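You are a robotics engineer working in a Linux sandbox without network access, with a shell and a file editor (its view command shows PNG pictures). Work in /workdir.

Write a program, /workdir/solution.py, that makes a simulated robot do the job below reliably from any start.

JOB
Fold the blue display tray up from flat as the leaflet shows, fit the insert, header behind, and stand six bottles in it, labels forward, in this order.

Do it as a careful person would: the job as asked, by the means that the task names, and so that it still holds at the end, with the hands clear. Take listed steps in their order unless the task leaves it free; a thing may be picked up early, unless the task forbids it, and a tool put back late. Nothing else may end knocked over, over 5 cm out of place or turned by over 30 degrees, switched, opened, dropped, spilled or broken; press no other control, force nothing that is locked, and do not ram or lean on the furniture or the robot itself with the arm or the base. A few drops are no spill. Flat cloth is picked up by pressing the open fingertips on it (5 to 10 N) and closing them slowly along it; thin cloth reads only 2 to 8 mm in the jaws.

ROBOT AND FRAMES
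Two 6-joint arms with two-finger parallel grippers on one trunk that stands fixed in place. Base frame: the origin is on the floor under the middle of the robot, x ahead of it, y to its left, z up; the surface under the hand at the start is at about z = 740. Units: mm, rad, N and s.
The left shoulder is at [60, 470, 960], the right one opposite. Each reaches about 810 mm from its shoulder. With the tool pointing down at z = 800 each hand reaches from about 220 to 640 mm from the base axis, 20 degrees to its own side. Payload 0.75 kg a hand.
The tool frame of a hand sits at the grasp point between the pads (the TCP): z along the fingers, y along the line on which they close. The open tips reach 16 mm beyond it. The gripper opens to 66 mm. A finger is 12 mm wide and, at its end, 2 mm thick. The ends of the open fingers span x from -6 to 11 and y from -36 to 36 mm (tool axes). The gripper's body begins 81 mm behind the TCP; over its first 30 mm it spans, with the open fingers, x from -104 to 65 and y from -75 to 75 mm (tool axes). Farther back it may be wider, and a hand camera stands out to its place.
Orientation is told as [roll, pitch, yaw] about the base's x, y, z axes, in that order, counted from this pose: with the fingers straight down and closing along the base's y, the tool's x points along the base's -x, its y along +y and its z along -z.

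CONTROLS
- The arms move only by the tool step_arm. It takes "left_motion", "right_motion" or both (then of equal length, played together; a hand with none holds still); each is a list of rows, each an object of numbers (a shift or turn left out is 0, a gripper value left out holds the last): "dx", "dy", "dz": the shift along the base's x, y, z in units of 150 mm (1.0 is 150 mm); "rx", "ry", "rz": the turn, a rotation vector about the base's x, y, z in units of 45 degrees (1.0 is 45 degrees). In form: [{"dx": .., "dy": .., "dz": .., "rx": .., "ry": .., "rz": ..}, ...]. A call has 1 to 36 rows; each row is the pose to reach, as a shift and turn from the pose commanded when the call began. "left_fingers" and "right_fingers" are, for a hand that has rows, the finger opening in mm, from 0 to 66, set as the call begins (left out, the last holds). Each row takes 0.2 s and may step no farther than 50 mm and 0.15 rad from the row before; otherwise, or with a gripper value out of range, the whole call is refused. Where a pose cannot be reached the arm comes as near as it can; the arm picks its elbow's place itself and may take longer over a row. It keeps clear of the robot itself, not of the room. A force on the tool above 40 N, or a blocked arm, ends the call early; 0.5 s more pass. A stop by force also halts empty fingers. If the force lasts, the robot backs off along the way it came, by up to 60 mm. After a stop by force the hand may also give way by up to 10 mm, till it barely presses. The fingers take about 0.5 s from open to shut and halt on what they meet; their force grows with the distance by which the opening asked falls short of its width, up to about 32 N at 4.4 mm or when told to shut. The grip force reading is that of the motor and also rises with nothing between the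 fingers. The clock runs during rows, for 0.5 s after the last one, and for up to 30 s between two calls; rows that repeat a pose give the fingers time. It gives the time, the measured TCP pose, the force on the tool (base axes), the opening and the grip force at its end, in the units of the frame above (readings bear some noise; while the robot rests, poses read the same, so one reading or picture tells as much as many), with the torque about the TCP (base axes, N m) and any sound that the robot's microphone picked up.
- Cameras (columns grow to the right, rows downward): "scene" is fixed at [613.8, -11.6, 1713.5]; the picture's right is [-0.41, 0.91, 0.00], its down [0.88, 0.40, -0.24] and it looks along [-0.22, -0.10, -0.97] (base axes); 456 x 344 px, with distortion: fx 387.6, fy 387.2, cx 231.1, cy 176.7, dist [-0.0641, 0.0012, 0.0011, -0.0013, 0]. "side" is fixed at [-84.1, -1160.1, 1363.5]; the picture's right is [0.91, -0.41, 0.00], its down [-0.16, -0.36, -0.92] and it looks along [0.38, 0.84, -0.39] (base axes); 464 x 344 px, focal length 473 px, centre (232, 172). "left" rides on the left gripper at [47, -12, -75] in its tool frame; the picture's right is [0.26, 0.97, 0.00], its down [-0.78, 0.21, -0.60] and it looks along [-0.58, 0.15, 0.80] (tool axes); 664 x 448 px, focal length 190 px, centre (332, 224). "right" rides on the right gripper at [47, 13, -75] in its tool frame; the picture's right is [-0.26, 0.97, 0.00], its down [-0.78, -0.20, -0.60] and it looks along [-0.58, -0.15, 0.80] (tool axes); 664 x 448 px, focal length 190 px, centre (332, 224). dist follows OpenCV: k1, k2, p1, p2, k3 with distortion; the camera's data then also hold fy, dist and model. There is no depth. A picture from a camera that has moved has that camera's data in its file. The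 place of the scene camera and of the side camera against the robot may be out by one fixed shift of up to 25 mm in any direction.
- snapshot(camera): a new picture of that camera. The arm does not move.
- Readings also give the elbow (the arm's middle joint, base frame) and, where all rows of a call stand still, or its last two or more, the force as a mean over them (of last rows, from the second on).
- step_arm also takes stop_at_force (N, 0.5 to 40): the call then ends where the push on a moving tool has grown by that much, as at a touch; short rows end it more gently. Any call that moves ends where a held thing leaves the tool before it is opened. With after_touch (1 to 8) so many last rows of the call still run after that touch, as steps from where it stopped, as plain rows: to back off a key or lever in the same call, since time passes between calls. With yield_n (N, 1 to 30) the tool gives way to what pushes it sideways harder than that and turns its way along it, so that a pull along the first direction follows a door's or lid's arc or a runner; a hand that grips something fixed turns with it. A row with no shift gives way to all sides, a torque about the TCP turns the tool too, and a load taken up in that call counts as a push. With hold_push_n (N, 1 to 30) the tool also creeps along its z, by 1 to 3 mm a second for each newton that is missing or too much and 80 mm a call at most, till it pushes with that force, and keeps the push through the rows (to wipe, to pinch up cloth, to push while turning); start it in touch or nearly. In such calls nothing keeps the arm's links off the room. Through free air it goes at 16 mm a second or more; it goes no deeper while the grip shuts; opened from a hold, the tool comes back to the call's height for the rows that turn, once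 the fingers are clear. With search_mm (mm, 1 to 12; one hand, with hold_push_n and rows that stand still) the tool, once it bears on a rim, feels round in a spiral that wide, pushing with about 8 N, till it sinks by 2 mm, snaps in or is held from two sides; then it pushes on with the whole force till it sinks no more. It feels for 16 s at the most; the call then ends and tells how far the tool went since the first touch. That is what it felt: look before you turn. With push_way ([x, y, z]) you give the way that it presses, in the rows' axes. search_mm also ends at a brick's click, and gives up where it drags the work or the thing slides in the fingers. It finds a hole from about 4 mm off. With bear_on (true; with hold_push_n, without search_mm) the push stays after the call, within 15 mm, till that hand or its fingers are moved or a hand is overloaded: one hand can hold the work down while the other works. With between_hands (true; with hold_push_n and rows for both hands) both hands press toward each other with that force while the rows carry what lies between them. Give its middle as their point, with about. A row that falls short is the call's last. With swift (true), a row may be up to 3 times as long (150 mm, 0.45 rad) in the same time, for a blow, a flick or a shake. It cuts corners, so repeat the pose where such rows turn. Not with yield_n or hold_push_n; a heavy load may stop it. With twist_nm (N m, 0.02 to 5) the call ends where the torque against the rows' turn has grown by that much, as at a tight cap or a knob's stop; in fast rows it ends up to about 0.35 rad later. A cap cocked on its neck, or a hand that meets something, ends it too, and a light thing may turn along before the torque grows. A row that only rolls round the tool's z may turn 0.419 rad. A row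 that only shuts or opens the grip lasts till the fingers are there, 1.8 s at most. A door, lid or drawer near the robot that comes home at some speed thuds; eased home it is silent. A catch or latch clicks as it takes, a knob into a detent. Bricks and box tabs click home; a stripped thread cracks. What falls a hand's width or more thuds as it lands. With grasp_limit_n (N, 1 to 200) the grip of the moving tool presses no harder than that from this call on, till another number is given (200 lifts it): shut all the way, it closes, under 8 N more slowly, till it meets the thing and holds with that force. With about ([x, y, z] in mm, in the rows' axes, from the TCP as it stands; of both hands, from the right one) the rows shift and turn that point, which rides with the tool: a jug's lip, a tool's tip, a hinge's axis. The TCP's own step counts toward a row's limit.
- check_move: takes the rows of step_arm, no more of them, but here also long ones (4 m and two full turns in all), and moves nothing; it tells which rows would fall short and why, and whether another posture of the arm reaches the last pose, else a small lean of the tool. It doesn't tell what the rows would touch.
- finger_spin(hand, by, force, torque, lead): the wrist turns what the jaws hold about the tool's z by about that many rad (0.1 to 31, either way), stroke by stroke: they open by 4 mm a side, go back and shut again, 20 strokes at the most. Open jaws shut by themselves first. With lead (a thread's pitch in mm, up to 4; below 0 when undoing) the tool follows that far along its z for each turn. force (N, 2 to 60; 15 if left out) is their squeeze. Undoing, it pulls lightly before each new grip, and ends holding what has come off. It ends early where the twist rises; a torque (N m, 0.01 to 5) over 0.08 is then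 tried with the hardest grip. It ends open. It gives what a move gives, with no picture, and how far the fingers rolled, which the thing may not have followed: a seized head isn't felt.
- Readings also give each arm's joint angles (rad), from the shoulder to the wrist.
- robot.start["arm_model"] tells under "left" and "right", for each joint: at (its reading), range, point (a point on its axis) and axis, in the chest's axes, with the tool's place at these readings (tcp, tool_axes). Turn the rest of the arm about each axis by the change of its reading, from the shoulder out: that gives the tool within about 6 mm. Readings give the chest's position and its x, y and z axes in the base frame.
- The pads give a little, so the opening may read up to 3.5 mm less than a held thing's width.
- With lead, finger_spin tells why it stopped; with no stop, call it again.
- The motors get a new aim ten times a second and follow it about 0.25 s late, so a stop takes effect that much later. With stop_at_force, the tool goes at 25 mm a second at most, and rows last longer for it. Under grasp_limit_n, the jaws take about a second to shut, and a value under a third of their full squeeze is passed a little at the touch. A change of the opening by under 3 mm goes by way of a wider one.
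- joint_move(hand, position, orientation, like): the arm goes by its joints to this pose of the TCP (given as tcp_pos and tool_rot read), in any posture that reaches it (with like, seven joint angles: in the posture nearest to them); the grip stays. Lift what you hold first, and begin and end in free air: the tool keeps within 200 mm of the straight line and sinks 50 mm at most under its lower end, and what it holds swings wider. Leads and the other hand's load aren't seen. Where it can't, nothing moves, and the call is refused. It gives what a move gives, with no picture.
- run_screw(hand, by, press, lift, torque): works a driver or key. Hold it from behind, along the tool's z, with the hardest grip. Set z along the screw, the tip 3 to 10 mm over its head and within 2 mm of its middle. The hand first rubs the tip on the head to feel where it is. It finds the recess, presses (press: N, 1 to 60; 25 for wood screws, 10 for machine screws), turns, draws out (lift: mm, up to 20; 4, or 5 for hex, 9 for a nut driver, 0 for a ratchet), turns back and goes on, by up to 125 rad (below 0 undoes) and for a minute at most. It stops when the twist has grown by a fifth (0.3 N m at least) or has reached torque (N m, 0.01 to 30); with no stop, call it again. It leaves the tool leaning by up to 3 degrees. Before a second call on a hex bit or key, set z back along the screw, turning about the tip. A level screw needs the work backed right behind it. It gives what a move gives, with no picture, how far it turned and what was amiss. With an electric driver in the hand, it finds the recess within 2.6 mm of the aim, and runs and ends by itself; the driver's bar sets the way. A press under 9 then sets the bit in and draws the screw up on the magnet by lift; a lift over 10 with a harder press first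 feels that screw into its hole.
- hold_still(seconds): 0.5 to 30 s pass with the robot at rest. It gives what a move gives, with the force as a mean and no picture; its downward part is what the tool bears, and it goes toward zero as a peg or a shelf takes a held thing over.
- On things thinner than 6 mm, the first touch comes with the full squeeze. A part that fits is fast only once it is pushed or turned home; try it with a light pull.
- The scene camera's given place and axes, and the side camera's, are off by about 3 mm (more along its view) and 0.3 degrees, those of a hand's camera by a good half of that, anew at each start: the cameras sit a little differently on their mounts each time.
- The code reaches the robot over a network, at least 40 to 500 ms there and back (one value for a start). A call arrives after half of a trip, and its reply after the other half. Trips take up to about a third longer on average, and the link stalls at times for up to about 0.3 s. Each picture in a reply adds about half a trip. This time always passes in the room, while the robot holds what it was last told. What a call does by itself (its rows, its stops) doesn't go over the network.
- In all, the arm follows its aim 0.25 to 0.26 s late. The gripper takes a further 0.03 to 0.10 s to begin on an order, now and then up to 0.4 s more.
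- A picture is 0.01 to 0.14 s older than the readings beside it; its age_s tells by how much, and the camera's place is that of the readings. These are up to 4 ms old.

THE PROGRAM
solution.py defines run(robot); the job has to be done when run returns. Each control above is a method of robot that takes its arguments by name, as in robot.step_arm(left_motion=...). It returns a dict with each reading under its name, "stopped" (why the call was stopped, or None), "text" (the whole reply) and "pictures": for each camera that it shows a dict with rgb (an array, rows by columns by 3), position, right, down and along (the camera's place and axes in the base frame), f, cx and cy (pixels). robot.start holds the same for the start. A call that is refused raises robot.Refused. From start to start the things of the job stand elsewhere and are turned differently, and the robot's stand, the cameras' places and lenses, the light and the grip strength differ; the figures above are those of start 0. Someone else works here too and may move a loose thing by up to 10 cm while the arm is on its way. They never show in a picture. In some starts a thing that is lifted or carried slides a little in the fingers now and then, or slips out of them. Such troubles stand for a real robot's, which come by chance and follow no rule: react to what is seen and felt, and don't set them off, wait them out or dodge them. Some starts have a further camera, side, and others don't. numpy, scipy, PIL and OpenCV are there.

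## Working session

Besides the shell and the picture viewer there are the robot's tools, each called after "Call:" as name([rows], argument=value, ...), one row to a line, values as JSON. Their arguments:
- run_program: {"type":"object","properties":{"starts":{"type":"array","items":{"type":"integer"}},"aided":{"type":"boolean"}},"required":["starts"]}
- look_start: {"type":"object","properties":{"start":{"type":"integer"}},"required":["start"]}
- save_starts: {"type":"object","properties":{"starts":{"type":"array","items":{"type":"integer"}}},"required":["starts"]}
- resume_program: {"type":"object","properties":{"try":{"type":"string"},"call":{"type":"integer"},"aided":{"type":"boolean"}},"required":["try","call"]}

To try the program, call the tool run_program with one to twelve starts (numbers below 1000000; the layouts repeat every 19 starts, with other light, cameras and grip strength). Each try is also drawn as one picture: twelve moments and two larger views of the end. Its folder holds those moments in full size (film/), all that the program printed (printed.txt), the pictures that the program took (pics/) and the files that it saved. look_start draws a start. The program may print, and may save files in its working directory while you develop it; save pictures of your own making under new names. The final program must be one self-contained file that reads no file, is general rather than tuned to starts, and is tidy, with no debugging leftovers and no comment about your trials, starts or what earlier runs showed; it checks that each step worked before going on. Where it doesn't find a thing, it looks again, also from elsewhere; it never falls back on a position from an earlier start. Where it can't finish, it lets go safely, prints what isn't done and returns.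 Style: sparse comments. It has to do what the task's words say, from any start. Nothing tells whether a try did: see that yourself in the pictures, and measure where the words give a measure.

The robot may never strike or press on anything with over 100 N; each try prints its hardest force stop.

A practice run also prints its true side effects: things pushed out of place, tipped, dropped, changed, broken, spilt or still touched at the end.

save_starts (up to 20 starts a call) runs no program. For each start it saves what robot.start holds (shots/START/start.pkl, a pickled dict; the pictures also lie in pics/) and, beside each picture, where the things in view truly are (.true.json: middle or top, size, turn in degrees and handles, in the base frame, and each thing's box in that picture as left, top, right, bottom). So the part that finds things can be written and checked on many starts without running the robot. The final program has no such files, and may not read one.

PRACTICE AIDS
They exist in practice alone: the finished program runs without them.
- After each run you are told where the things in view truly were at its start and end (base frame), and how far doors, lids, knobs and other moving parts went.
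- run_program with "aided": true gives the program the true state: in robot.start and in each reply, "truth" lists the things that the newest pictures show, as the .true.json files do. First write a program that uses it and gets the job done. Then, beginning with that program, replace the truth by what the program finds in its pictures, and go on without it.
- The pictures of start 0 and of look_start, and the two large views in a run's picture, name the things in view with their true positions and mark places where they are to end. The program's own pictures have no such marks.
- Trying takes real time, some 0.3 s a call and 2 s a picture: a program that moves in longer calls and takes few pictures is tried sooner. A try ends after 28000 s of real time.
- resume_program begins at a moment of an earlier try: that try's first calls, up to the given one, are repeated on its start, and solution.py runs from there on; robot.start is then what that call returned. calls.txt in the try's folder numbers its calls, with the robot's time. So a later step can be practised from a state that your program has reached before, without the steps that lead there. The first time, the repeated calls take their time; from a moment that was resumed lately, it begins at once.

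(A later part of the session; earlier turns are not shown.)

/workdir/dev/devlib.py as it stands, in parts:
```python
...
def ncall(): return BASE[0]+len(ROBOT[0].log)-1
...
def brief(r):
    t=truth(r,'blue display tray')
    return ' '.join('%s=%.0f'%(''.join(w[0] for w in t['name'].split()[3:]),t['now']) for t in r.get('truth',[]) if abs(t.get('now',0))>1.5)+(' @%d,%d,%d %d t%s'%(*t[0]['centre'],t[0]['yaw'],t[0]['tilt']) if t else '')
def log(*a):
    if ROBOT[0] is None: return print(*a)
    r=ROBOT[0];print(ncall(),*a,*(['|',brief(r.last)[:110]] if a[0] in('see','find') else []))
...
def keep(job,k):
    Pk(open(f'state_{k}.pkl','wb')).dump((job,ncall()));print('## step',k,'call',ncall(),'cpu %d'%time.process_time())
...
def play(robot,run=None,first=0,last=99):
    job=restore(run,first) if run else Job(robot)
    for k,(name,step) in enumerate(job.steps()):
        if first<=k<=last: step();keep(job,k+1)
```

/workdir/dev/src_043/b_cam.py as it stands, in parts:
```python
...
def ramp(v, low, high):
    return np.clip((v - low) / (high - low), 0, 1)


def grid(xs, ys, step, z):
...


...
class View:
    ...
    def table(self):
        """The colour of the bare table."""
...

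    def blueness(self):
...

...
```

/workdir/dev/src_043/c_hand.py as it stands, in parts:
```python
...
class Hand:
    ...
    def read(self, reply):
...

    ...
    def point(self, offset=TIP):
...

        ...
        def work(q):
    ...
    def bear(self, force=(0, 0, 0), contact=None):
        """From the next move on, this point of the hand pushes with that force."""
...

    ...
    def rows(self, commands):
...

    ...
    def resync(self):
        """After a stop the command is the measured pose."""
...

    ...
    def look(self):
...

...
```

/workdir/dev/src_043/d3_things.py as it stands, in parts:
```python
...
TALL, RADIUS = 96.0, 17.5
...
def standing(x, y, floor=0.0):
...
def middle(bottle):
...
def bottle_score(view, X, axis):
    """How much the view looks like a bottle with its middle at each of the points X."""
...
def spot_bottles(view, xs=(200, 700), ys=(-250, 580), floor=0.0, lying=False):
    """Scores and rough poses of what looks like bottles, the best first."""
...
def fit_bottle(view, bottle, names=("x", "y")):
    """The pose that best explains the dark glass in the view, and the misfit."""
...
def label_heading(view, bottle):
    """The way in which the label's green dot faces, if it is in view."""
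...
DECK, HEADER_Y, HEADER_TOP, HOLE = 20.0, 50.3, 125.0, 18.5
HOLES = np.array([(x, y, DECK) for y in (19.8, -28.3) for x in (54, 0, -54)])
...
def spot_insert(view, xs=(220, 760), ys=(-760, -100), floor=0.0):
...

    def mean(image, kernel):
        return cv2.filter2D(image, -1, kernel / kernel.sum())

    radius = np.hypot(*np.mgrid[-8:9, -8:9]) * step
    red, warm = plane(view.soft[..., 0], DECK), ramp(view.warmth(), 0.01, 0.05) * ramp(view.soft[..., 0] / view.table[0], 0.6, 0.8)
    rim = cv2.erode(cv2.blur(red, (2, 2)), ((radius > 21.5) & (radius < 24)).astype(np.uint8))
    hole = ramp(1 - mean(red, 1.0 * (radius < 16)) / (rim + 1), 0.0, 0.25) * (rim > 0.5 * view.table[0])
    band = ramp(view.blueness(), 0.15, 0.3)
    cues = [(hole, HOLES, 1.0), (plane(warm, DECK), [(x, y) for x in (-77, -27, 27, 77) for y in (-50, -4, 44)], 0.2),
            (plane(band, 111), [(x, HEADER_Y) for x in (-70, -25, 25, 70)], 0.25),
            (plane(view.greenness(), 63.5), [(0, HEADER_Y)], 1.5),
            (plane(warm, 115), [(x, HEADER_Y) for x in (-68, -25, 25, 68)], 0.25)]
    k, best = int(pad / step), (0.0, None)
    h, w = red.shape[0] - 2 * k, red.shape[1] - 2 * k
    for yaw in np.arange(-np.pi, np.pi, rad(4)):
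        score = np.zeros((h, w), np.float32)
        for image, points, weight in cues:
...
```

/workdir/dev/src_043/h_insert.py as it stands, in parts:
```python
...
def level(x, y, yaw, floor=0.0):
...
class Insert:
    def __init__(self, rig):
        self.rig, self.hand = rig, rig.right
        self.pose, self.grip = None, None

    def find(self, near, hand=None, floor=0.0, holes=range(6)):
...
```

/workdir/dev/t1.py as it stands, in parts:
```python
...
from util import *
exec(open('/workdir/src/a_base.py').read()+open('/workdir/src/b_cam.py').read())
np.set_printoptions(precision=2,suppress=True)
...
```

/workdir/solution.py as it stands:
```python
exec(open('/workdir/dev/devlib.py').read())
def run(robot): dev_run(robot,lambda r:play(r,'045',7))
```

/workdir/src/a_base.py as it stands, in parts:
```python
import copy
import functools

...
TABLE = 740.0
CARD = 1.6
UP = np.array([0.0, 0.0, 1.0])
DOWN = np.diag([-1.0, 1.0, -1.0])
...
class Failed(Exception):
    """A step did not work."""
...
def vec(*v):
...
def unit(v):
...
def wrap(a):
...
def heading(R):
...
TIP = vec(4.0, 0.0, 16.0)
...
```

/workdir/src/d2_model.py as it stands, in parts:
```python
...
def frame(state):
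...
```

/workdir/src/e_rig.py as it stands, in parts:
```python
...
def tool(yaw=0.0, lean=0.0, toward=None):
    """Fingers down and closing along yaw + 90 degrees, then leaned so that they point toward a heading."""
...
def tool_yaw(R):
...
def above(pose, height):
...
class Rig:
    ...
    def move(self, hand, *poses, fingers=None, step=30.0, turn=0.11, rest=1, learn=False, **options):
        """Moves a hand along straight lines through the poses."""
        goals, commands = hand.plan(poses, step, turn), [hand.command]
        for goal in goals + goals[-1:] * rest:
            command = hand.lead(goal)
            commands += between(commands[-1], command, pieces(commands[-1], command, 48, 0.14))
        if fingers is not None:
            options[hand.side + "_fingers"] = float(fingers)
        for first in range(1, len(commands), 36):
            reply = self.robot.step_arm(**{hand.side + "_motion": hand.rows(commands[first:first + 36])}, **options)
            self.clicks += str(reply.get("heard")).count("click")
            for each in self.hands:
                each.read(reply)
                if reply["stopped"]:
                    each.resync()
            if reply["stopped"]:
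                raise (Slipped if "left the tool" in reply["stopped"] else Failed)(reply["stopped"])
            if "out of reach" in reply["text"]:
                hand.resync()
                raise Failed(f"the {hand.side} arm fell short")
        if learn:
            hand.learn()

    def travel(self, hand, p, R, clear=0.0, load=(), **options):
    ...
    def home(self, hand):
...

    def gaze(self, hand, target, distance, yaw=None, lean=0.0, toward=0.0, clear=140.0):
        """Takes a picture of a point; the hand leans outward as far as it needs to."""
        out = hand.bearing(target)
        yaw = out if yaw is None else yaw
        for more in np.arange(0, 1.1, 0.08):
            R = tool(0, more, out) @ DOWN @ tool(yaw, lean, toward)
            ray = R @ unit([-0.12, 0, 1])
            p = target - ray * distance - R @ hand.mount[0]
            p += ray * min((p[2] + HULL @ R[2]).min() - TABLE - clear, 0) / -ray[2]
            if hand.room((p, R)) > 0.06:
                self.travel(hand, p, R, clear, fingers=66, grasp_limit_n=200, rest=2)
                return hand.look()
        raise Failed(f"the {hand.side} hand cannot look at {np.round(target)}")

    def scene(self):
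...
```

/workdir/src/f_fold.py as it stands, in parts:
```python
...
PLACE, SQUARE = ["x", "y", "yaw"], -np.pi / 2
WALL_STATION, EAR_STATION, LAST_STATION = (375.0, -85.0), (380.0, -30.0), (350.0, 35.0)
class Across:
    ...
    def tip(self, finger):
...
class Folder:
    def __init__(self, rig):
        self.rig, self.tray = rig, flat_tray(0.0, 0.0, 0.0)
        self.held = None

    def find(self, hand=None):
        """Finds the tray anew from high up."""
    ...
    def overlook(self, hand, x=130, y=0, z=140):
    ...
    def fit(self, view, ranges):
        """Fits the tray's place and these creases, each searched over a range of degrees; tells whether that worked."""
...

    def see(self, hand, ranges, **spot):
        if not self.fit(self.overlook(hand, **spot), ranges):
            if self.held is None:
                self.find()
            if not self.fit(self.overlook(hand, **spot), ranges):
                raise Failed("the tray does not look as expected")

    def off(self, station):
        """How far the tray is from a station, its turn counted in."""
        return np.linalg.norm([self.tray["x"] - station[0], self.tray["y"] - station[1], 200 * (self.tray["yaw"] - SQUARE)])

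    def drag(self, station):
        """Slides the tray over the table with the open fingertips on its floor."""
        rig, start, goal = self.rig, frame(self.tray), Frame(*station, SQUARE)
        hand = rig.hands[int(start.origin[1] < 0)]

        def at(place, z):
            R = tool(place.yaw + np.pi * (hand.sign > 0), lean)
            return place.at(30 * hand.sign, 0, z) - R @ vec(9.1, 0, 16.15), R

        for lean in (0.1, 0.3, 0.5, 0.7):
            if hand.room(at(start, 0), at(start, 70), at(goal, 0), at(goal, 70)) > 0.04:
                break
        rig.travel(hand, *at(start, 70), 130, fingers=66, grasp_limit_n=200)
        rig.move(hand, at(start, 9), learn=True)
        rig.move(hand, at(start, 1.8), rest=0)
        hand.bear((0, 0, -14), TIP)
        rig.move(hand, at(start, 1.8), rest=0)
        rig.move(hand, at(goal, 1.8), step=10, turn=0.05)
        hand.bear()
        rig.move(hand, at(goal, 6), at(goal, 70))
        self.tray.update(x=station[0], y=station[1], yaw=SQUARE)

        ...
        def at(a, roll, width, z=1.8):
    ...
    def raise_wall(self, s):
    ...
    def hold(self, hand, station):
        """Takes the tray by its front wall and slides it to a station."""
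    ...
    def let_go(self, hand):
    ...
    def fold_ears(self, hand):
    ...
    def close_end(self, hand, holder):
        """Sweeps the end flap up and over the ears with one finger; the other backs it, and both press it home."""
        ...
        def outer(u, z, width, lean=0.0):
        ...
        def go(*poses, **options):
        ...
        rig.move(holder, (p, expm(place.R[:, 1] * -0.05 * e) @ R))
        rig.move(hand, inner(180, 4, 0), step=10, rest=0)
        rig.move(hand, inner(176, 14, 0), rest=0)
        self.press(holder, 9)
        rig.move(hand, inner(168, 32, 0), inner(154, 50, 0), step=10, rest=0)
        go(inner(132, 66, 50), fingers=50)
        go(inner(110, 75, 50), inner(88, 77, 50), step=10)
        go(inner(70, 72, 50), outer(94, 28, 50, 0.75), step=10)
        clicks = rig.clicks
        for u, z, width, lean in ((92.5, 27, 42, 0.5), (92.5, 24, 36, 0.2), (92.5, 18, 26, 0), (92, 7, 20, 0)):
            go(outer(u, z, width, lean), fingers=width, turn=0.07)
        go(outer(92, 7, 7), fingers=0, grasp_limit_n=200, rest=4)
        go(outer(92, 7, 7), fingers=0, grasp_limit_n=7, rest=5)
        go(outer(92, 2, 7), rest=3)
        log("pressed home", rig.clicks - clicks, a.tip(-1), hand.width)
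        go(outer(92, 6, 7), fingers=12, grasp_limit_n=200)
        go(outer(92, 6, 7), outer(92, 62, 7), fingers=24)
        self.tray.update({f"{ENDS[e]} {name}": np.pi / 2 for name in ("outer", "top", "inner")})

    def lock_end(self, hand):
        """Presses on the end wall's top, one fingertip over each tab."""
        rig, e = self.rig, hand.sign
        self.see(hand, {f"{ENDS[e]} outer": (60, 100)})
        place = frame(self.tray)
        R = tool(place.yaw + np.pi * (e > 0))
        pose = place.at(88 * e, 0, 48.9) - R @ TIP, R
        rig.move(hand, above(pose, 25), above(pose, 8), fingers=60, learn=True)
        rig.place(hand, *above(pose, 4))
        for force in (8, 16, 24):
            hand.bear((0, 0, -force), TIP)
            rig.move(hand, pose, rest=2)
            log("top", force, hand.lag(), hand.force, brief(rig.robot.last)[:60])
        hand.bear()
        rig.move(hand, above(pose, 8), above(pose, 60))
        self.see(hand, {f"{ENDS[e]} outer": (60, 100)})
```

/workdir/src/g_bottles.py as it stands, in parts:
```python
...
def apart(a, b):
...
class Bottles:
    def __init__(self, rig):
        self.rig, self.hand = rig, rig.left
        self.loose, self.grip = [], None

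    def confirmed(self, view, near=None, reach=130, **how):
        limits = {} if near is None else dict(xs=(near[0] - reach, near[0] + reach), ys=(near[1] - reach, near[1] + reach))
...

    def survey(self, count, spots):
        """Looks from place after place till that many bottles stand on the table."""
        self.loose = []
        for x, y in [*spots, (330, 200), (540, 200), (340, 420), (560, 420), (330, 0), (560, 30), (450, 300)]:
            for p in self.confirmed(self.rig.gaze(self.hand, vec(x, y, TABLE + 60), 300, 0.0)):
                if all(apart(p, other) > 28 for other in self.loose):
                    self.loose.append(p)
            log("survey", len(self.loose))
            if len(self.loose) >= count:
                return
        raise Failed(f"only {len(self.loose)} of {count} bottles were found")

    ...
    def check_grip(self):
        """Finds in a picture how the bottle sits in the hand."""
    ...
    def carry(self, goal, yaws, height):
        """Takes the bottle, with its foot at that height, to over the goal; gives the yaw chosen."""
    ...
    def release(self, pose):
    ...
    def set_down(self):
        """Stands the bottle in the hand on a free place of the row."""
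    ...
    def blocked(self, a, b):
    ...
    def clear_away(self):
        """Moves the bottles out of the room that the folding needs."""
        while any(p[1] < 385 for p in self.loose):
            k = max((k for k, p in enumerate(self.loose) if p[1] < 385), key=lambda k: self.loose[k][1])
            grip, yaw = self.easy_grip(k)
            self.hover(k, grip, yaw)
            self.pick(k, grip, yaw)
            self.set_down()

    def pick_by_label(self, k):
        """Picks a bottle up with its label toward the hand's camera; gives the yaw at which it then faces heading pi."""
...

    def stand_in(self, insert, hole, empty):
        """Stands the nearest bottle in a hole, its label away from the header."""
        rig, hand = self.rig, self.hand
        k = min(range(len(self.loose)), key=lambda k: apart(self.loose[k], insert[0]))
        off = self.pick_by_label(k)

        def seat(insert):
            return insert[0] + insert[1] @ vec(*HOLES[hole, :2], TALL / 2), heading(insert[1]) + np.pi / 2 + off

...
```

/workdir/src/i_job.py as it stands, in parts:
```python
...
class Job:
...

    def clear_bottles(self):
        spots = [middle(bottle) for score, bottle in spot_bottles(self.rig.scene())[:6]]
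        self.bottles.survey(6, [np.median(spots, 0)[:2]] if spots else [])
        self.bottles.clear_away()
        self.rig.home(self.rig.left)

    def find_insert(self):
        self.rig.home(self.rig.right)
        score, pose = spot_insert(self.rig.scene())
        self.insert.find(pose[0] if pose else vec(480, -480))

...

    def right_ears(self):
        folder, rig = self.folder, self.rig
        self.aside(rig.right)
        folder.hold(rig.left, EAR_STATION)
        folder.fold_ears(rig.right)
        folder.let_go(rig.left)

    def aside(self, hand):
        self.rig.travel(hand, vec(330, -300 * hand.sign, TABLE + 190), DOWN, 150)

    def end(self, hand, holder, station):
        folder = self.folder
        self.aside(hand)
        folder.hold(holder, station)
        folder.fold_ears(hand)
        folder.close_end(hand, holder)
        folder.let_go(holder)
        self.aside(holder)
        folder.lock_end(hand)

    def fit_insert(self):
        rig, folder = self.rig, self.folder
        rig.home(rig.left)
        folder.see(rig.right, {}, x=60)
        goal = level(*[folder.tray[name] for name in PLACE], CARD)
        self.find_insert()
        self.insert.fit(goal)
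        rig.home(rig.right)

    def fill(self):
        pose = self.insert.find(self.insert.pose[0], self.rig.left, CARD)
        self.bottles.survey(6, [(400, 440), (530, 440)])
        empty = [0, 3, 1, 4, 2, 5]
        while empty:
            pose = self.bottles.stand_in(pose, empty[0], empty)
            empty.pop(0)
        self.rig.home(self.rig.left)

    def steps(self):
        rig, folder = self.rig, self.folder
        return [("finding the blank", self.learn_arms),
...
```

View /workdir/runs/047_start3/film.png

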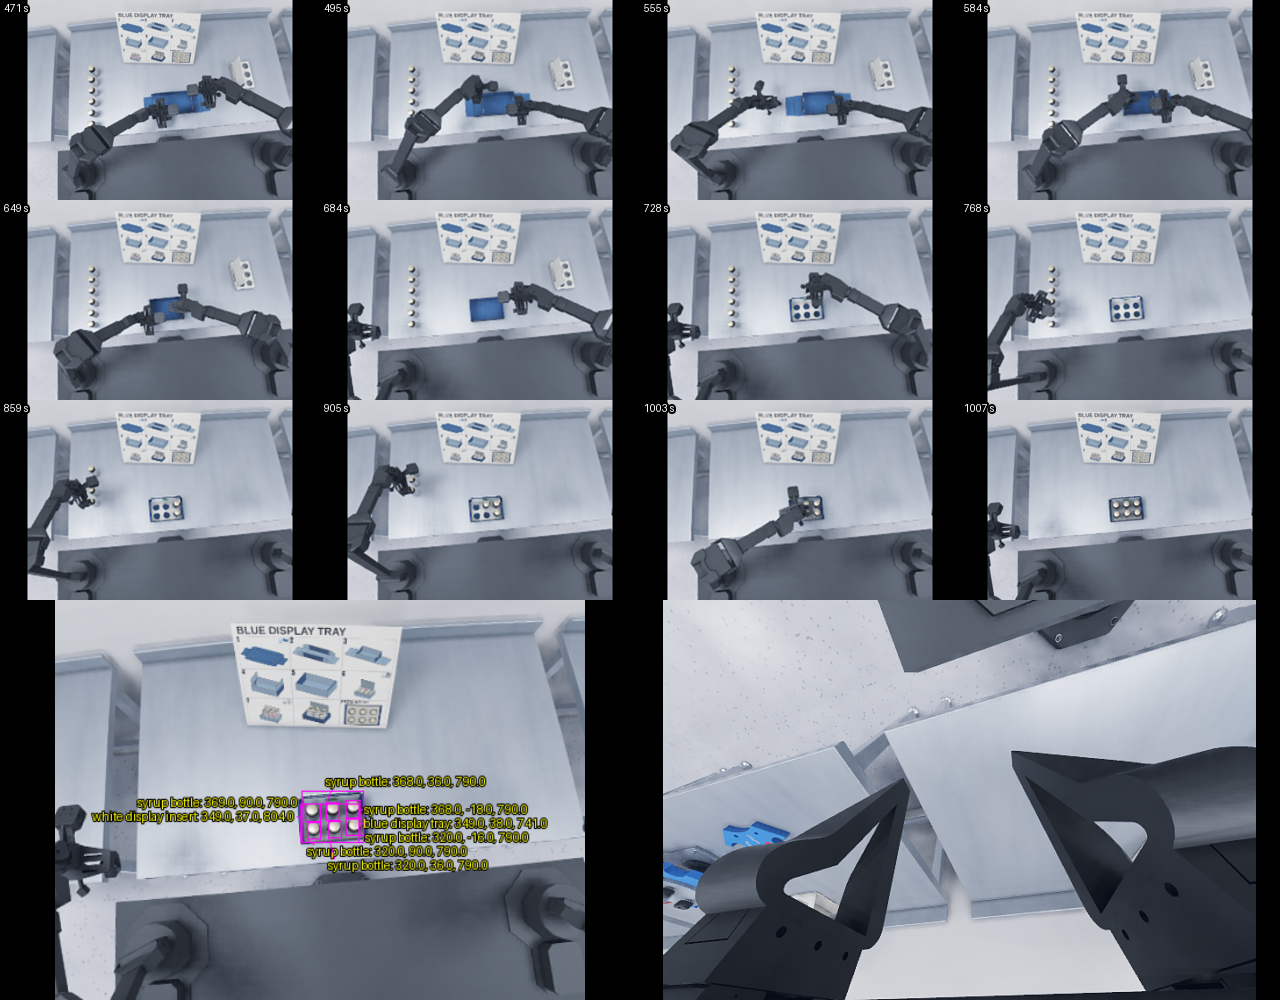

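```bash
cd /workdir; python3 - <<'E'
s=open('src/e_rig.py').read()
s=s.replace('''            reply = self.robot.step_arm(**{hand.side + "_motion": hand.rows(commands[first:first + 36])}, **options)
''','''            try:
                reply = self.robot.step_arm(**{hand.side + "_motion": hand.rows(commands[first:first + 36])}, **options)
            except self.robot.Refused as refusal:
                hand.resync()
                hand.command = commands[first - 1]
                raise Failed(str(refusal))
''')
s=s.replace('''    def gaze(self''','''    def aside(self, hand):
        self.travel(hand, vec(330, -300 * hand.sign, TABLE + 190), DOWN, 150)

    def gaze(self''')
open('src/e_rig.py','w').write(s)

s=open('src/f_fold.py').read()
s=s.replace('''        self.held = None

    def find''','''        self.held, self.locked = None, []

    def find''')
a=s.index("    def see(self");b=s.index("    def off(self")
s=s[:a]+'''    def see(self, hand, ranges, **spot):
        if self.fit(self.overlook(hand, **spot), ranges):
            return
        if self.held is None:
            self.find()
        loose = {name: (0, 120) for name in CREASES if not name.startswith(tuple(self.locked))}
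        view = self.overlook(hand, **spot)
        if not (self.fit(view, ranges) or self.fit(view, loose)):
            raise Failed("the tray does not look as expected")

'''+s[b:]
s=s.replace('''        rig.move(hand, at(goal, 1.8), step=10, turn=0.05)
        hand.bear()
        rig.move(hand, at(goal, 6), at(goal, 70))
''','''        p, R = at(goal, 1.8)
        rig.move(hand, (p + unit(goal.origin - start.origin + 1e-6) * 8, R), step=10, turn=0.05)
        hand.bear()
        p, R = hand.pose()
        rig.move(hand, (p + UP * 5, R), (p + UP * 70, R))
''')
s=s.replace("        clicks = rig.clicks\n","")
s=s.replace('''        go(outer(92, 7, 7), fingers=0, grasp_limit_n=7, rest=5)
        go(outer(92, 2, 7), rest=3)
        log("pressed home", rig.clicks - clicks, a.tip(-1), hand.width)
        go(outer(92, 6, 7), fingers=12, grasp_limit_n=200)
        go(outer(92, 6, 7), outer(92, 62, 7), fingers=24)
''','''        log("squeezed", a.tip(-1), hand.width)
        go(outer(92, 7, 7), fingers=0, grasp_limit_n=7, rest=5)
        go(outer(92, 2, 7), rest=3)
        go(outer(92, 6, 7), fingers=12, grasp_limit_n=200)
        go(outer(92, 6, 7), outer(92, 62, 7), fingers=24)
''')
a=s.index("    def lock_end")
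s=s[:a]+'''    def is_shut(self, hand):
        return self.tray[f"{ENDS[hand.sign]} inner"] > 1.2

    def lock_end(self, hand, clicks):
        """Presses on the end wall's top, one fingertip over each tab, till both tabs have clicked."""
        rig, e = self.rig, hand.sign
        for force in (10, 18, 26):
            self.see(hand, {})
            if not self.is_shut(hand):
                raise Failed(f"the {ENDS[e]} end sprang open")
            place = frame(self.tray)
            R = tool(place.yaw + np.pi * (e > 0))
            pose = place.at(88 * e, 0, 48.9) - R @ TIP, R
            rig.move(hand, above(pose, 25), above(pose, 8), fingers=60, learn=True)
            rig.place(hand, *above(pose, 4))
            for part in (0.6, 1, 1.4):
                hand.bear((0, 0, -force * part), TIP)
                rig.move(hand, pose, rest=2)
            log("top", force, "%.1f" % hand.lag(), hand.force, brief(rig.robot.last)[:60])
            hand.bear()
            rig.move(hand, above(pose, 8), above(pose, 60))
            if rig.clicks >= clicks + 2:
                self.locked.append(ENDS[e])
                return
        self.tray[f"{ENDS[e]} inner"] = 1.1
        raise Failed(f"the {ENDS[e]} tabs did not click")
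'''
s=s.replace("for force in (10, 18, 26):","for force in (10, 14, 18):")
open('src/f_fold.py','w').write(s)

s=open('src/d3_things.py').read()
s=s.replace('''    band = ramp(view.blueness(), 0.15, 0.3)
''','''    if floor:
        hole = np.maximum(hole, bottle_score(view, grid(xs, ys, step, TABLE + floor + TALL / 2), UP).astype(np.float32))
    band = ramp(view.blueness(), 0.15, 0.3)
''')
open('src/d3_things.py','w').write(s)

s=open('src/g_bottles.py').read()
s=s.replace('''        self.loose, self.grip = [], None
''','''        self.loose, self.grip = [], None
        self.empty, self.insert = [0, 3, 1, 4, 2, 5], None
''')
s=s.replace('''    def survey(self, count, spots):
        """Looks from place after place till that many bottles stand on the table."""
        self.loose = []
        for x, y in [*spots, ''','''    def in_tray(self, p):
        return self.insert is not None and np.all(abs((p - self.insert[0]) @ self.insert[1])[:2] < (95, 62))

    def survey(self):
        """Looks from place after place till every bottle that is not in the tray has been found."""
        if len(self.loose) == len(self.empty):
            return
        self.rig.home(self.hand)
        spots = [middle(bottle)[:2] for _, bottle in spot_bottles(self.rig.scene())[:6] if not self.in_tray(middle(bottle))]
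        self.loose, count = [], len(self.empty)
        for x, y in [np.median(spots or [(450, 200)], 0), ''')
s=s.replace('''                if all(apart(p, other) > 28 for other in self.loose):
                    self.loose.append(p)''','''                if all(apart(p, other) > 28 for other in self.loose) and not self.in_tray(p):
                    self.loose.append(p)''')
s=s.replace('''        while any(p[1] < 385 for p in self.loose):
''','''        self.survey()
        while any(p[1] < 385 for p in self.loose):
''')
a=s.index("    def stand_in(")
s=s[:a]+'''    def door(self, y):
        """A place just left of the tray."""
        return self.insert[0] + self.insert[1] @ vec(-150, y, 0)

    def stand_in(self):
        """Stands the nearest bottle in the next hole, its label away from the header."""
        rig, hand, hole = self.rig, self.hand, HOLES[self.empty[0]]
        off = self.pick_by_label(min(range(len(self.loose)), key=lambda k: apart(self.loose[k], self.insert[0])))

        def seat(back=0):
            p, R = self.insert
            return p + R @ vec(hole[0] - back, hole[1], TALL / 2), heading(R) + np.pi / 2 + off

        p, yaw = seat(40)
        door = self.door(hole[1])
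        self.carry(door, [yaw], 110 if self.blocked(hand.point(self.grip.offset), door) else 13)
        self.carry(p, [yaw], 60)
        for _ in range(4):
            view, bottle = self.check_grip()
            seen, rims = fit_insert(view, self.insert, (6, 6, 0.01, 1e-4, 1e-4, 0.02), holes=self.empty)
            label = label_heading(view, bottle)
            log("hole", self.empty[0], seen[0] - self.insert[0], "%.1f" % rims, label and "%.0f" % np.degrees(wrap(label - heading(seen[1]) + np.pi / 2)))
            if rims < 0.55:
                raise Failed("the insert is not where it was")
            self.insert = seen
            if label is not None:
                off = wrap(tool_yaw(hand.pose()[1]) - label - np.pi)
            pose = self.grip.pose(*seat())
            rig.move(hand, above(pose, 58), above(pose, DECK + 12), learn=True)
            rig.place(hand, *above(pose, DECK + 4), 0.5, self.grip.foot)
            rig.move(hand, above(pose, DECK - 12), step=6)
            log("entered", "%.1f" % hand.lag(), (hand.point(self.grip.foot) - seat()[0])[:2])
            if hand.lag() < 7:
                rig.move(hand, above(pose, -3), step=8)
                log("seated", "%.1f" % hand.lag())
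                self.release(above(pose, hand.lag() - 3.5))
                if not self.stands(hand.look(), seat()[0]):
                    raise Failed("a bottle does not stand in its hole")
                self.empty.pop(0)
                return
            rig.move(hand, above(pose, 58), above(self.grip.pose(*seat(40)), 58), learn=True)
        raise Failed("a bottle does not go into its hole")

    def stands(self, view, p):
        bottle, misfit = fit_bottle(view, standing(*p[:2], CARD))
        log("stands", middle(bottle) - p, "%.2f" % misfit)
        return misfit < 0.45 and apart(middle(bottle), p) < 7

    def put_back(self):
        """Stands a bottle that is still in the hand on the table."""
        hand = self.hand
        if self.grip and hand.width > 20:
            if self.insert and apart(hand.point(self.grip.offset), self.insert[0]) < 140:
                self.carry(self.door(-10), [tool_yaw(hand.aim()[1])], 60)
            self.set_down()
'''
open('src/g_bottles.py','w').write(s)

s=open('src/h_insert.py').read()
s+='''
    def put_back(self):
        """Stands the insert, if it is still in the hand, where it was taken from."""
        if self.grip:
            self.check_grip()
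            self.carry(self.pose, 60)
            self.release(self.pose)
'''
s=s.replace('''        self.pose, self.grip = None, None
''','''        self.pose, self.grip = None, None
''')
open('src/h_insert.py','w').write(s)

s=open('src/i_job.py').read()
a=s.index("    def clear_bottles");b=s.index("    def find_insert")
s=s[:a]+'''    def clear_bottles(self):
        self.bottles.clear_away()
        self.rig.home(self.rig.left)

'''+s[b:]
a=s.index("    def right_ears")
s=s[:a]+'''    def right_ears(self):
        folder, rig = self.folder, self.rig
        rig.aside(rig.right)
        folder.hold(rig.left, EAR_STATION)
        folder.fold_ears(rig.right)
        folder.let_go(rig.left)

    def end(self, hand, holder, station):
        folder, rig = self.folder, self.rig
        clicks = 2 * len(folder.locked)
        if not folder.is_shut(hand):
            rig.aside(hand)
            folder.hold(holder, station)
            folder.fold_ears(hand)
            folder.close_end(hand, holder)
            folder.let_go(holder)
        rig.aside(holder)
        folder.lock_end(hand, clicks)

    def fit_insert(self):
        rig, folder = self.rig, self.folder
        rig.home(rig.left)
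        self.find_insert()
        folder.see(rig.right, {}, x=60)
        self.insert.fit(level(*[folder.tray[name] for name in PLACE], CARD))
        rig.home(rig.right)

    def fill(self):
        bottles = self.bottles
        bottles.insert = self.insert.find(self.insert.pose[0], self.rig.left, CARD, bottles.empty)
        bottles.survey()
        while bottles.empty:
            bottles.stand_in()
        self.rig.home(self.rig.left)

    def stand_back(self):
        """Puts down what the hands hold, opens them and takes them away from the work."""
        rig = self.rig
        for carrier in (self.bottles, self.insert):
            with contextlib.suppress(Failed):
                carrier.put_back()
            carrier.grip = None
        self.bottles.loose, self.folder.held = [], None
        for hand in rig.hands:
            hand.bear()
            p, R = hand.pose()
            if hand.point()[2] < TABLE + 130:
                with contextlib.suppress(Failed):
                    rig.move(hand, (p + UP * 2, R), fingers=min(hand.width + 14, 66), grasp_limit_n=200, rest=2)
                with contextlib.suppress(Failed):
                    rig.move(hand, (p + UP * 60, R))
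        for hand in rig.hands:
            with contextlib.suppress(Failed):
                rig.home(hand)

    def attempt(self, name, step):
        for _ in range(5):
            try:
                step()
                return True
            except (Failed, ValueError, cv2.error) as problem:
                print(f"{name}: {problem}")
                self.stand_back()
        return False

    def steps(self):
        rig, folder = self.rig, self.folder
        return [("finding the blank", self.learn_arms),
                ("moving the bottles aside", self.clear_bottles),
                ("moving the insert aside", self.clear_insert),
                ("squaring the blank", self.square_blank),
                ("the back wall", lambda: folder.raise_wall(1)),
                ("the front wall", lambda: folder.raise_wall(-1)),
                ("the right ears", self.right_ears),
                ("the left end", lambda: self.end(rig.left, rig.right, EAR_STATION)),
                ("the right end", lambda: self.end(rig.right, rig.left, LAST_STATION)),
                ("the insert", self.fit_insert),
                ("the bottles", self.fill)]


def run(robot):
    job = Job(robot)
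    steps = job.steps()
    while steps and job.attempt(*steps[0]):
        steps.pop(0)
    print("Not done: " + ", ".join(name for name, _ in steps) if steps else "Done.")
'''
s=s.replace("        clicks = 2 * len(folder.locked)\n","").replace("folder.lock_end(hand, clicks)","folder.lock_end(hand)")
open('src/i_job.py','w').write(s)
s=open('src/f_fold.py').read()
s=s.replace("def lock_end(self, hand, clicks)","def lock_end(self, hand)").replace("rig.clicks >= clicks + 2","rig.clicks >= 2 * len(self.locked) + 2")
open('src/f_fold.py','w').write(s)
s=open('src/a_base.py').read()
s=s.replace("import copy\n","import contextlib\nimport copy\n");open('src/a_base.py','w').write(s)
s=open('dev/devlib.py').read()
s=s.replace("if first<=k<=last: step();keep(job,k+1)","if first<=k<=last:\n            if not job.attempt(name,step): return print('GAVE UP',name)\n            keep(job,k+1)")
s+='''
_sb=Job.stand_back
def sb(s):
    print('   FAIL at',ncall(),[(f.name,f.lineno) for f in traceback.extract_tb(sys.exc_info()[2])][1:]);_sb(s)
Job.stand_back=sb
'''
open('dev/devlib.py','w').write(s)
E
./sol ""; python3 -c "exec(open('/workdir/solution.py').read())"
```

```text
(no output)
```

Call:
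run_program(starts=[0,5,7,18], aided=true)

```text
start 0: the program ran to its end; ended at 510 s after 306 calls; force stops 0; side effects: none; picture: runs/048_start0/film.png
truly, at the start (base frame, mm): blue display tray middle [449.0, -164.0, 741.0], turned -97.0 degrees; white display insert middle [513.0, -486.0, 802.0], turned -10.0 degrees; syrup bottle middle [333.0, 90.0, 788.0], turned -47.0 degrees; syrup bottle middle [307.0, 179.0, 788.0], turned -117.0 degrees; syrup bottle middle [365.0, 22.0, 788.0], turned -98.0 degrees; syrup bottle middle [389.0, 241.0, 788.0], turned -47.0 degrees; syrup bottle middle [461.0, 117.0, 788.0], turned -118.0 degrees; syrup bottle middle [585.0, 130.0, 788.0], turned -80.0 degrees; blue display tray front wall middle [367.0, -154.0, 741.0], turned to -0.0 degrees (shut 90.0, open 0.0); blue display tray right front ear middle [355.0, -267.0, 741.0], turned to -0.0 degrees (shut 90.0, open 0.0); blue display tray right outer wall middle [435.0, -278.0, 741.0], turned to 0.0 degrees (shut 90.0, open 0.0); blue display tray right wall top middle [431.0, -303.0, 741.0], turned to -0.0 degrees (shut 90.0, open 0.0); blue display tray left front ear middle [383.0, -41.0, 741.0], turned to -0.0 degrees (shut 90.0, open 0.0); blue display tray left inner wall middle [469.0, 0.0, 741.0], turned to -0.0 degrees (shut 90.0, open 0.0); blue display tray right inner wall middle [428.0, -329.0, 741.0], turned to -0.0 degrees (shut 90.0, open 0.0); blue display tray back wall middle [530.0, -174.0, 741.0], turned to -0.0 degrees (shut 90.0, open 0.0)
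truly, at the end (base frame, mm): blue display tray middle [401.0, -92.0, 741.0], turned -97.0 degrees; white display insert middle [513.0, -486.0, 802.0], turned -10.0 degrees; syrup bottle middle [425.0, 439.0, 788.0], turned -46.0 degrees; syrup bottle middle [301.0, 439.0, 788.0], turned -116.0 degrees; syrup bottle middle [551.0, 436.0, 788.0], turned -98.0 degrees; syrup bottle middle [364.0, 439.0, 788.0], turned -47.0 degrees; syrup bottle middle [487.0, 439.0, 788.0], turned -118.0 degrees; syrup bottle middle [614.0, 440.0, 788.0], turned -80.0 degrees; blue display tray right inner wall middle [381.0, -257.0, 741.0], turned to -0.0 degrees (shut 90.0, open 0.0); blue display tray right wall top middle [384.0, -232.0, 741.0], turned to 0.0 degrees (shut 90.0, open 0.0); blue display tray right front ear middle [309.0, -196.0, 749.0], turned to 0.2 degrees (shut 90.0, open 0.0); blue display tray right outer wall middle [387.0, -206.0, 741.0], turned to 0.1 degrees (shut 90.0, open 0.0); blue display tray right back ear middle [448.0, -213.0, 763.0], turned to -1.1 degrees (shut 90.0, open 0.0)
truly, parts that move: blue display tray front wall turns from 90 (shut) to 0 (open) degrees: -0 at the start, -0 to 43.5 on the way, 21.6 at the end; blue display tray right front ear turns from 90 (shut) to 0 (open) degrees: -0 at the start, -0 to 0.2 on the way, 0.2 at the end; blue display tray right outer wall turns from 90 (shut) to 0 (open) degrees: 0 at the start, 0 to 0.5 on the way, 0.1 at the end; blue display tray right wall top turns from 90 (shut) to 0 (open) degrees: -0 at the start, -0 to -0 on the way, 0 at the end; blue display tray left front ear turns from 90 (shut) to 0 (open) degrees: -0 at the start, -0 to 0.4 on the way, 0.3 at the end; blue display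 tray left inner wall turns from 90 (shut) to 0 (open) degrees: -0 at the start, -0 to -0 on the way, -0 at the end; blue display tray right inner wall turns from 90 (shut) to 0 (open) degrees: -0 at the start, -0 to -0 on the way, -0 at the end; blue display tray back wall turns from 90 (shut) to 0 (open) degrees: -0 at the start, -0 to 144.5 on the way, 85.7 at the end

start 5: the program ran to its end; ended at 599 s after 381 calls; force stops 0; side effects: none; picture: runs/048_start5/film.png
truly, at the start (base frame, mm): blue display tray middle [429.0, -68.0, 741.0], turned 117.0 degrees; white display insert middle [364.0, -347.0, 802.0], turned 59.0 degrees; syrup bottle middle [329.0, 148.0, 788.0], turned -84.0 degrees; syrup bottle middle [331.0, 258.0, 788.0], turned -9.0 degrees; syrup bottle middle [412.0, 170.0, 788.0], turned -115.0 degrees; syrup bottle middle [426.0, 268.0, 788.0], turned -26.0 degrees; syrup bottle middle [526.0, 172.0, 788.0], turned -162.0 degrees; syrup bottle middle [616.0, 200.0, 788.0], turned -29.0 degrees; blue display tray back wall middle [355.0, -104.0, 741.0], turned to -0.0 degrees (shut 90.0, open 0.0); blue display tray right back ear middle [306.0, -2.0, 741.0], turned to -0.0 degrees (shut 90.0, open 0.0); blue display tray right outer wall middle [378.0, 35.0, 741.0], turned to 0.0 degrees (shut 90.0, open 0.0); blue display tray right wall top middle [366.0, 58.0, 741.0], turned to -0.0 degrees (shut 90.0, open 0.0); blue display tray left back ear middle [408.0, -206.0, 741.0], turned to 0.0 degrees (shut 90.0, open 0.0); blue display tray right inner wall middle [355.0, 81.0, 741.0], turned to -0.0 degrees (shut 90.0, open 0.0); blue display tray front wall middle [502.0, -31.0, 741.0], turned to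 -0.0 degrees (shut 90.0, open 0.0); blue display tray left outer wall middle [480.0, -170.0, 741.0], turned to 0.0 degrees (shut 90.0, open 0.0)
truly, at the end (base frame, mm): blue display tray middle [377.0, -89.0, 741.0], turned 104.0 degrees; white display insert middle [398.0, -506.0, 802.0], turned -91.0 degrees; syrup bottle middle [500.0, 431.0, 788.0], turned -85.0 degrees; syrup bottle middle [313.0, 436.0, 788.0], turned -8.0 degrees; syrup bottle middle [376.0, 434.0, 788.0], turned -115.0 degrees; syrup bottle middle [435.0, 434.0, 788.0], turned -27.0 degrees; syrup bottle middle [561.0, 429.0, 788.0], turned -162.0 degrees; syrup bottle middle [623.0, 428.0, 788.0], turned -29.0 degrees; blue display tray left back ear middle [327.0, -219.0, 741.0], turned to 0.1 degrees (shut 90.0, open 0.0); blue display tray left inner wall middle [418.0, -249.0, 741.0], turned to 0.0 degrees (shut 90.0, open 0.0); blue display tray left wall top middle [412.0, -225.0, 741.0], turned to 0.0 degrees (shut 90.0, open 0.0)
truly, parts that move: blue display tray back wall turns from 90 (shut) to 0 (open) degrees: -0 at the start, -0 to 0.5 on the way, 0.5 at the end; blue display tray right back ear turns from 90 (shut) to 0 (open) degrees: -0 at the start, -0 to -0 on the way, -0 at the end; blue display tray right outer wall turns from 90 (shut) to 0 (open) degrees: 0 at the start, 0 to 0.4 on the way, 0.1 at the end; blue display tray right wall top turns from 90 (shut) to 0 (open) degrees: -0 at the start, -0 to -0 on the way, -0 at the end; blue display tray left back ear turns from 90 (shut) to 0 (open) degrees: 0 at the start, 0 to 0.1 on the way, 0.1 at the end; blue display tray right inner wall turns from 90 (shut) to 0 (open) degrees: -0 at the start, -0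 to -0 on the way, -0 at the end; blue display tray front wall turns from 90 (shut) to 0 (open) degrees: -0 at the start, -0 to 0.2 on the way, 0.2 at the end; blue display tray left outer wall turns from 90 (shut) to 0 (open) degrees: 0 at the start, 0 to 0.1 on the way, 0 at the end

start 7: the program ran to its end; ended at 603 s after 376 calls; force stops 0; side effects: none; picture: runs/048_start7/film.png
truly, at the start (base frame, mm): blue display tray middle [372.0, -79.0, 741.0], turned -107.0 degrees; white display insert middle [363.0, -361.0, 802.0], turned -154.0 degrees; syrup bottle middle [322.0, 219.0, 788.0], turned -23.0 degrees; syrup bottle middle [309.0, 347.0, 788.0], turned -106.0 degrees; syrup bottle middle [276.0, 135.0, 788.0], turned -48.0 degrees; syrup bottle middle [407.0, 328.0, 788.0], turned -1.0 degrees; syrup bottle middle [490.0, 148.0, 788.0], turned 137.0 degrees; syrup bottle middle [444.0, 239.0, 788.0], turned 156.0 degrees; blue display tray front wall middle [293.0, -55.0, 741.0], turned to -0.0 degrees (shut 90.0, open 0.0); blue display tray right outer wall middle [339.0, -188.0, 741.0], turned to 0.0 degrees (shut 90.0, open 0.0); blue display tray right front ear middle [262.0, -165.0, 741.0], turned to -0.0 degrees (shut 90.0, open 0.0); blue display tray right wall top middle [331.0, -213.0, 741.0], turned to -0.0 degrees (shut 90.0, open 0.0); blue display tray back wall middle [450.0, -103.0, 741.0], turned to -0.0 degrees (shut 90.0, open 0.0); blue display tray right back ear middle [416.0, -211.0, 741.0], turned to -0.0 degrees (shut 90.0, open 0.0); blue display tray right inner wall middle [324.0, -238.0, 741.0], turned to -0.0 degrees (shut 90.0, open 0.0); blue display tray left outer wall middle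 [405.0, 31.0, 741.0], turned to 0.0 degrees (shut 90.0, open 0.0)
truly, at the end (base frame, mm): blue display tray middle [385.0, -98.0, 741.0], turned -100.0 degrees; white display insert middle [396.0, -499.0, 802.0], turned -90.0 degrees; syrup bottle middle [361.0, 439.0, 788.0], turned -23.0 degrees; syrup bottle middle [299.0, 441.0, 788.0], turned -106.0 degrees; syrup bottle middle [609.0, 435.0, 788.0], turned -48.0 degrees; syrup bottle middle [423.0, 440.0, 788.0], turned -1.0 degrees; syrup bottle middle [546.0, 439.0, 788.0], turned 137.0 degrees; syrup bottle middle [484.0, 440.0, 788.0], turned 157.0 degrees; blue display tray right inner wall middle [355.0, -261.0, 741.0], turned to -0.0 degrees (shut 90.0, open 0.0); blue display tray right wall top middle [360.0, -236.0, 741.0], turned to 0.0 degrees (shut 90.0, open 0.0); blue display tray right front ear middle [287.0, -196.0, 749.0], turned to 0.2 degrees (shut 90.0, open 0.0); blue display tray right outer wall middle [364.0, -211.0, 741.0], turned to 0.1 degrees (shut 90.0, open 0.0); blue display tray right back ear middle [424.0, -221.0, 763.0], turned to -1.1 degrees (shut 90.0, open 0.0)
truly, parts that move: blue display tray front wall turns from 90 (shut) to 0 (open) degrees: -0 at the start, -0 to 46.6 on the way, 22.1 at the end; blue display tray right outer wall turns from 90 (shut) to 0 (open) degrees: 0 at the start, 0 to 0.4 on the way, 0.1 at the end; blue display tray right front ear turns from 90 (shut) to 0 (open) degrees: -0 at the start, -0 to 0.3 on the way, 0.2 at the end; blue display tray right wall top turns from 90 (shut) to 0 (open) degrees: -0 at the start, -0 to -0 on the way, 0 at the end; blue display tray back wall turns from 90 (shut) to 0 (open) degrees: -0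 at the start, -0 to 144.4 on the way, 85.7 at the end; blue display tray right back ear turns from 90 (shut) to 0 (open) degrees: -0 at the start, -7.1 to 0.9 on the way, -1.1 at the end; blue display tray right inner wall turns from 90 (shut) to 0 (open) degrees: -0 at the start, -0 to -0 on the way, -0 at the end; blue display tray left outer wall turns from 90 (shut) to 0 (open) degrees: 0 at the start, 0 to 0.5 on the way, 0.2 at the end

start 18: the program ran to its end; ended at 947 s after 457 calls; force stops 0; side effects: none; picture: runs/048_start18/film.png
truly, at the start (base frame, mm): blue display tray middle [463.0, -83.0, 741.0], turned -119.0 degrees; white display insert middle [674.0, -340.0, 802.0], turned 25.0 degrees; syrup bottle middle [390.0, 133.0, 788.0], turned -84.0 degrees; syrup bottle middle [336.0, 218.0, 788.0], turned 42.0 degrees; syrup bottle middle [464.0, 224.0, 788.0], turned -104.0 degrees; syrup bottle middle [467.0, 339.0, 788.0], turned -17.0 degrees; syrup bottle middle [569.0, 216.0, 788.0], turned -150.0 degrees; syrup bottle middle [593.0, 327.0, 788.0], turned 50.0 degrees; blue display tray front wall middle [391.0, -43.0, 741.0], turned to -0.0 degrees (shut 90.0, open 0.0); blue display tray right front ear middle [337.0, -143.0, 741.0], turned to -0.0 degrees (shut 90.0, open 0.0); blue display tray right outer wall middle [407.0, -183.0, 741.0], turned to 0.0 degrees (shut 90.0, open 0.0); blue display tray right wall top middle [395.0, -206.0, 741.0], turned to -0.0 degrees (shut 90.0, open 0.0); blue display tray right inner wall middle [382.0, -228.0, 741.0], turned to -0.0 degrees (shut 90.0, open 0.0); blue display tray left front ear middle [448.0, 55.0, 741.0], turned to -0.0 degrees (shut 90.0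, open 0.0); blue display tray back wall middle [535.0, -123.0, 741.0], turned to -0.0 degrees (shut 90.0, open 0.0); blue display tray left outer wall middle [519.0, 17.0, 741.0], turned to 0.0 degrees (shut 90.0, open 0.0)
truly, at the end (base frame, mm): blue display tray middle [387.0, -87.0, 741.0], turned -98.0 degrees; white display insert middle [674.0, -340.0, 802.0], turned 25.0 degrees; syrup bottle middle [302.0, 442.0, 788.0], turned -83.0 degrees; syrup bottle middle [363.0, 435.0, 788.0], turned 33.0 degrees; syrup bottle middle [427.0, 443.0, 788.0], turned -104.0 degrees; syrup bottle middle [487.0, 442.0, 788.0], turned -18.0 degrees; syrup bottle middle [550.0, 443.0, 788.0], turned -150.0 degrees; syrup bottle middle [611.0, 443.0, 788.0], turned 50.0 degrees; blue display tray right inner wall middle [364.0, -251.0, 741.0], turned to -0.0 degrees (shut 90.0, open 0.0); blue display tray right wall top middle [368.0, -226.0, 741.0], turned to -0.0 degrees (shut 90.0, open 0.0); blue display tray right front ear middle [293.0, -189.0, 749.0], turned to 0.2 degrees (shut 90.0, open 0.0); blue display tray right outer wall middle [371.0, -200.0, 741.0], turned to 0.3 degrees (shut 90.0, open 0.0); blue display tray right back ear middle [432.0, -208.0, 763.0], turned to -1.1 degrees (shut 90.0, open 0.0)
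truly, parts that move: blue display tray front wall turns from 90 (shut) to 0 (open) degrees: -0 at the start, -0 to 45.2 on the way, 20.7 at the end; blue display tray right front ear turns from 90 (shut) to 0 (open) degrees: -0 at the start, -0 to 0.3 on the way, 0.2 at the end; blue display tray right outer wall turns from 90 (shut) to 0 (open) degrees: 0 at the start, 0 to 0.6 on the way, 0.3 at the end; blue display tray right wall top turns from 90 (shut) to 0 (open) degrees: -0 at the start, -0.1 to -0 on the way, -0 at the end; blue display tray right inner wall turns from 90 (shut) to 0 (open) degrees: -0 at the start, -0 to -0 on the way, -0 at the end; blue display tray left front ear turns from 90 (shut) to 0 (open) degrees: -0 at the start, -0 to 1 on the way, 0.9 at the end; blue display tray back wall turns from 90 (shut) to 0 (open) degrees: -0 at the start, -0 to 143.8 on the way, 85.2 at the end; blue display tray left outer wall turns from 90 (shut) to 0 (open) degrees: 0 at the start, 0 to 0.9 on the way, 0.1 at the end
```

```bash
cd /workdir; for d in runs/048_*; do echo "== $d"; grep -E "FAIL|GAVE|Error|^[a-z].*: |!!|## step 11" $d/out.txt | cut -c1-220; done
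```

```text
== runs/048_start0
   !! 268  ["right hand out of reach, approached as far as the arm can: row 3 (row 3: the arm would meet the robot's body; short by 10.0 mm and"]
the front wall: the right arm fell short
   FAIL at 268 [('<lambda>', 1843), ('raise_wall', 1196), ('bend_wall', 1156), ('move', 926)]
   !! 278  ["right hand out of reach, approached as far as the arm can: row 3 (row 3: the arm would meet the robot's body; short by 11.0 mm and"]
the front wall: the right arm fell short
   FAIL at 278 [('<lambda>', 1843), ('raise_wall', 1196), ('bend_wall', 1156), ('move', 926)]
   !! 286  ["right hand out of reach, approached as far as the arm can: row 3 (row 3: the arm would meet the robot's body; short by 13.0 mm and"]
the front wall: the right arm fell short
   FAIL at 286 [('<lambda>', 1843), ('raise_wall', 1196), ('bend_wall', 1156), ('move', 926)]
   !! 294  ["right hand out of reach, approached as far as the arm can: row 3 (row 3: the arm would meet the robot's body; short by 13.0 mm and"]
the front wall: the right arm fell short
   FAIL at 294 [('<lambda>', 1843), ('raise_wall', 1196), ('bend_wall', 1156), ('move', 926)]
   !! 302  ["right hand out of reach, approached as far as the arm can: row 3 (row 3: the arm would meet the robot's body; short by 13.0 mm and"]
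the front wall: the right arm fell short
   FAIL at 302 [('<lambda>', 1843), ('raise_wall', 1196), ('bend_wall', 1156), ('move', 926)]
GAVE UP the front wall
== runs/048_start18
squaring the blank: the blank does not slide
   FAIL at 158 [('square_blank', 1764)]
squaring the blank: the blank does not slide
   FAIL at 210 [('square_blank', 1764)]
   !! 419  ["right hand out of reach, approached as far as the arm can: row 2 (row 2: the arm would meet the robot's body; short by 7.0 mm and "]
the front wall: the right arm fell short
   FAIL at 419 [('<lambda>', 1843), ('raise_wall', 1196), ('bend_wall', 1156), ('move', 926)]
   !! 429  ["right hand out of reach, approached as far as the arm can: row 2 (row 2: the arm would meet the robot's body; short by 7.0 mm and "]
the front wall: the right arm fell short
   FAIL at 429 [('<lambda>', 1843), ('raise_wall', 1196), ('bend_wall', 1156), ('move', 926)]
   !! 437  ["right hand out of reach, approached as far as the arm can: row 2 (row 2: the arm would meet the robot's body; short by 7.0 mm and "]
the front wall: the right arm fell short
   FAIL at 437 [('<lambda>', 1843), ('raise_wall', 1196), ('bend_wall', 1156), ('move', 926)]
   !! 445  ["right hand out of reach, approached as far as the arm can: row 2 (row 2: the arm would meet the robot's body; short by 7.0 mm and "]
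the front wall: the right arm fell short
   FAIL at 445 [('<lambda>', 1843), ('raise_wall', 1196), ('bend_wall', 1156), ('move', 926)]
   !! 453  ["right hand out of reach, approached as far as the arm can: row 2 (row 2: the arm would meet the robot's body; short by 8.0 mm and "]
the front wall: the right arm fell short
   FAIL at 453 [('<lambda>', 1843), ('raise_wall', 1196), ('bend_wall', 1156), ('move', 926)]
GAVE UP the front wall
== runs/048_start5
squaring the blank: the blank does not slide
   FAIL at 169 [('square_blank', 1764)]
squaring the blank: the blank does not slide
   FAIL at 221 [('square_blank', 1764)]
squaring the blank: the blank does not slide
   FAIL at 273 [('square_blank', 1764)]
squaring the blank: the blank does not slide
   FAIL at 325 [('square_blank', 1764)]
squaring the blank: the blank does not slide
   FAIL at 377 [('square_blank', 1764)]
GAVE UP squaring the blank
== runs/048_start7
squaring the blank: the blank does not slide
   FAIL at 171 [('square_blank', 1764)]
   !! 338  ["right hand out of reach, approached as far as the arm can: row 3 (row 3: the arm would meet the robot's body; short by 10.0 mm and"]
the front wall: the right arm fell short
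   FAIL at 338 [('<lambda>', 1843), ('raise_wall', 1196), ('bend_wall', 1156), ('move', 926)]
   !! 348  ["right hand out of reach, approached as far as the arm can: row 3 (row 3: the arm would meet the robot's body; short by 10.0 mm and"]
the front wall: the right arm fell short
   FAIL at 348 [('<lambda>', 1843), ('raise_wall', 1196), ('bend_wall', 1156), ('move', 926)]
   !! 356  ["right hand out of reach, approached as far as the arm can: row 3 (row 3: the arm would meet the robot's body; short by 9.0 mm and "]
the front wall: the right arm fell short
   FAIL at 356 [('<lambda>', 1843), ('raise_wall', 1196), ('bend_wall', 1156), ('move', 926)]
   !! 364  ["right hand out of reach, approached as far as the arm can: row 3 (row 3: the arm would meet the robot's body; short by 8.0 mm and "]
the front wall: the right arm fell short
   FAIL at 364 [('<lambda>', 1843), ('raise_wall', 1196), ('bend_wall', 1156), ('move', 926)]
   !! 372  ["right hand out of reach, approached as far as the arm can: row 3 (row 3: the arm would meet the robot's body; short by 8.0 mm and "]
the front wall: the right arm fell short
   FAIL at 372 [('<lambda>', 1843), ('raise_wall', 1196), ('bend_wall', 1156), ('move', 926)]
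GAVE UP the front wall
```

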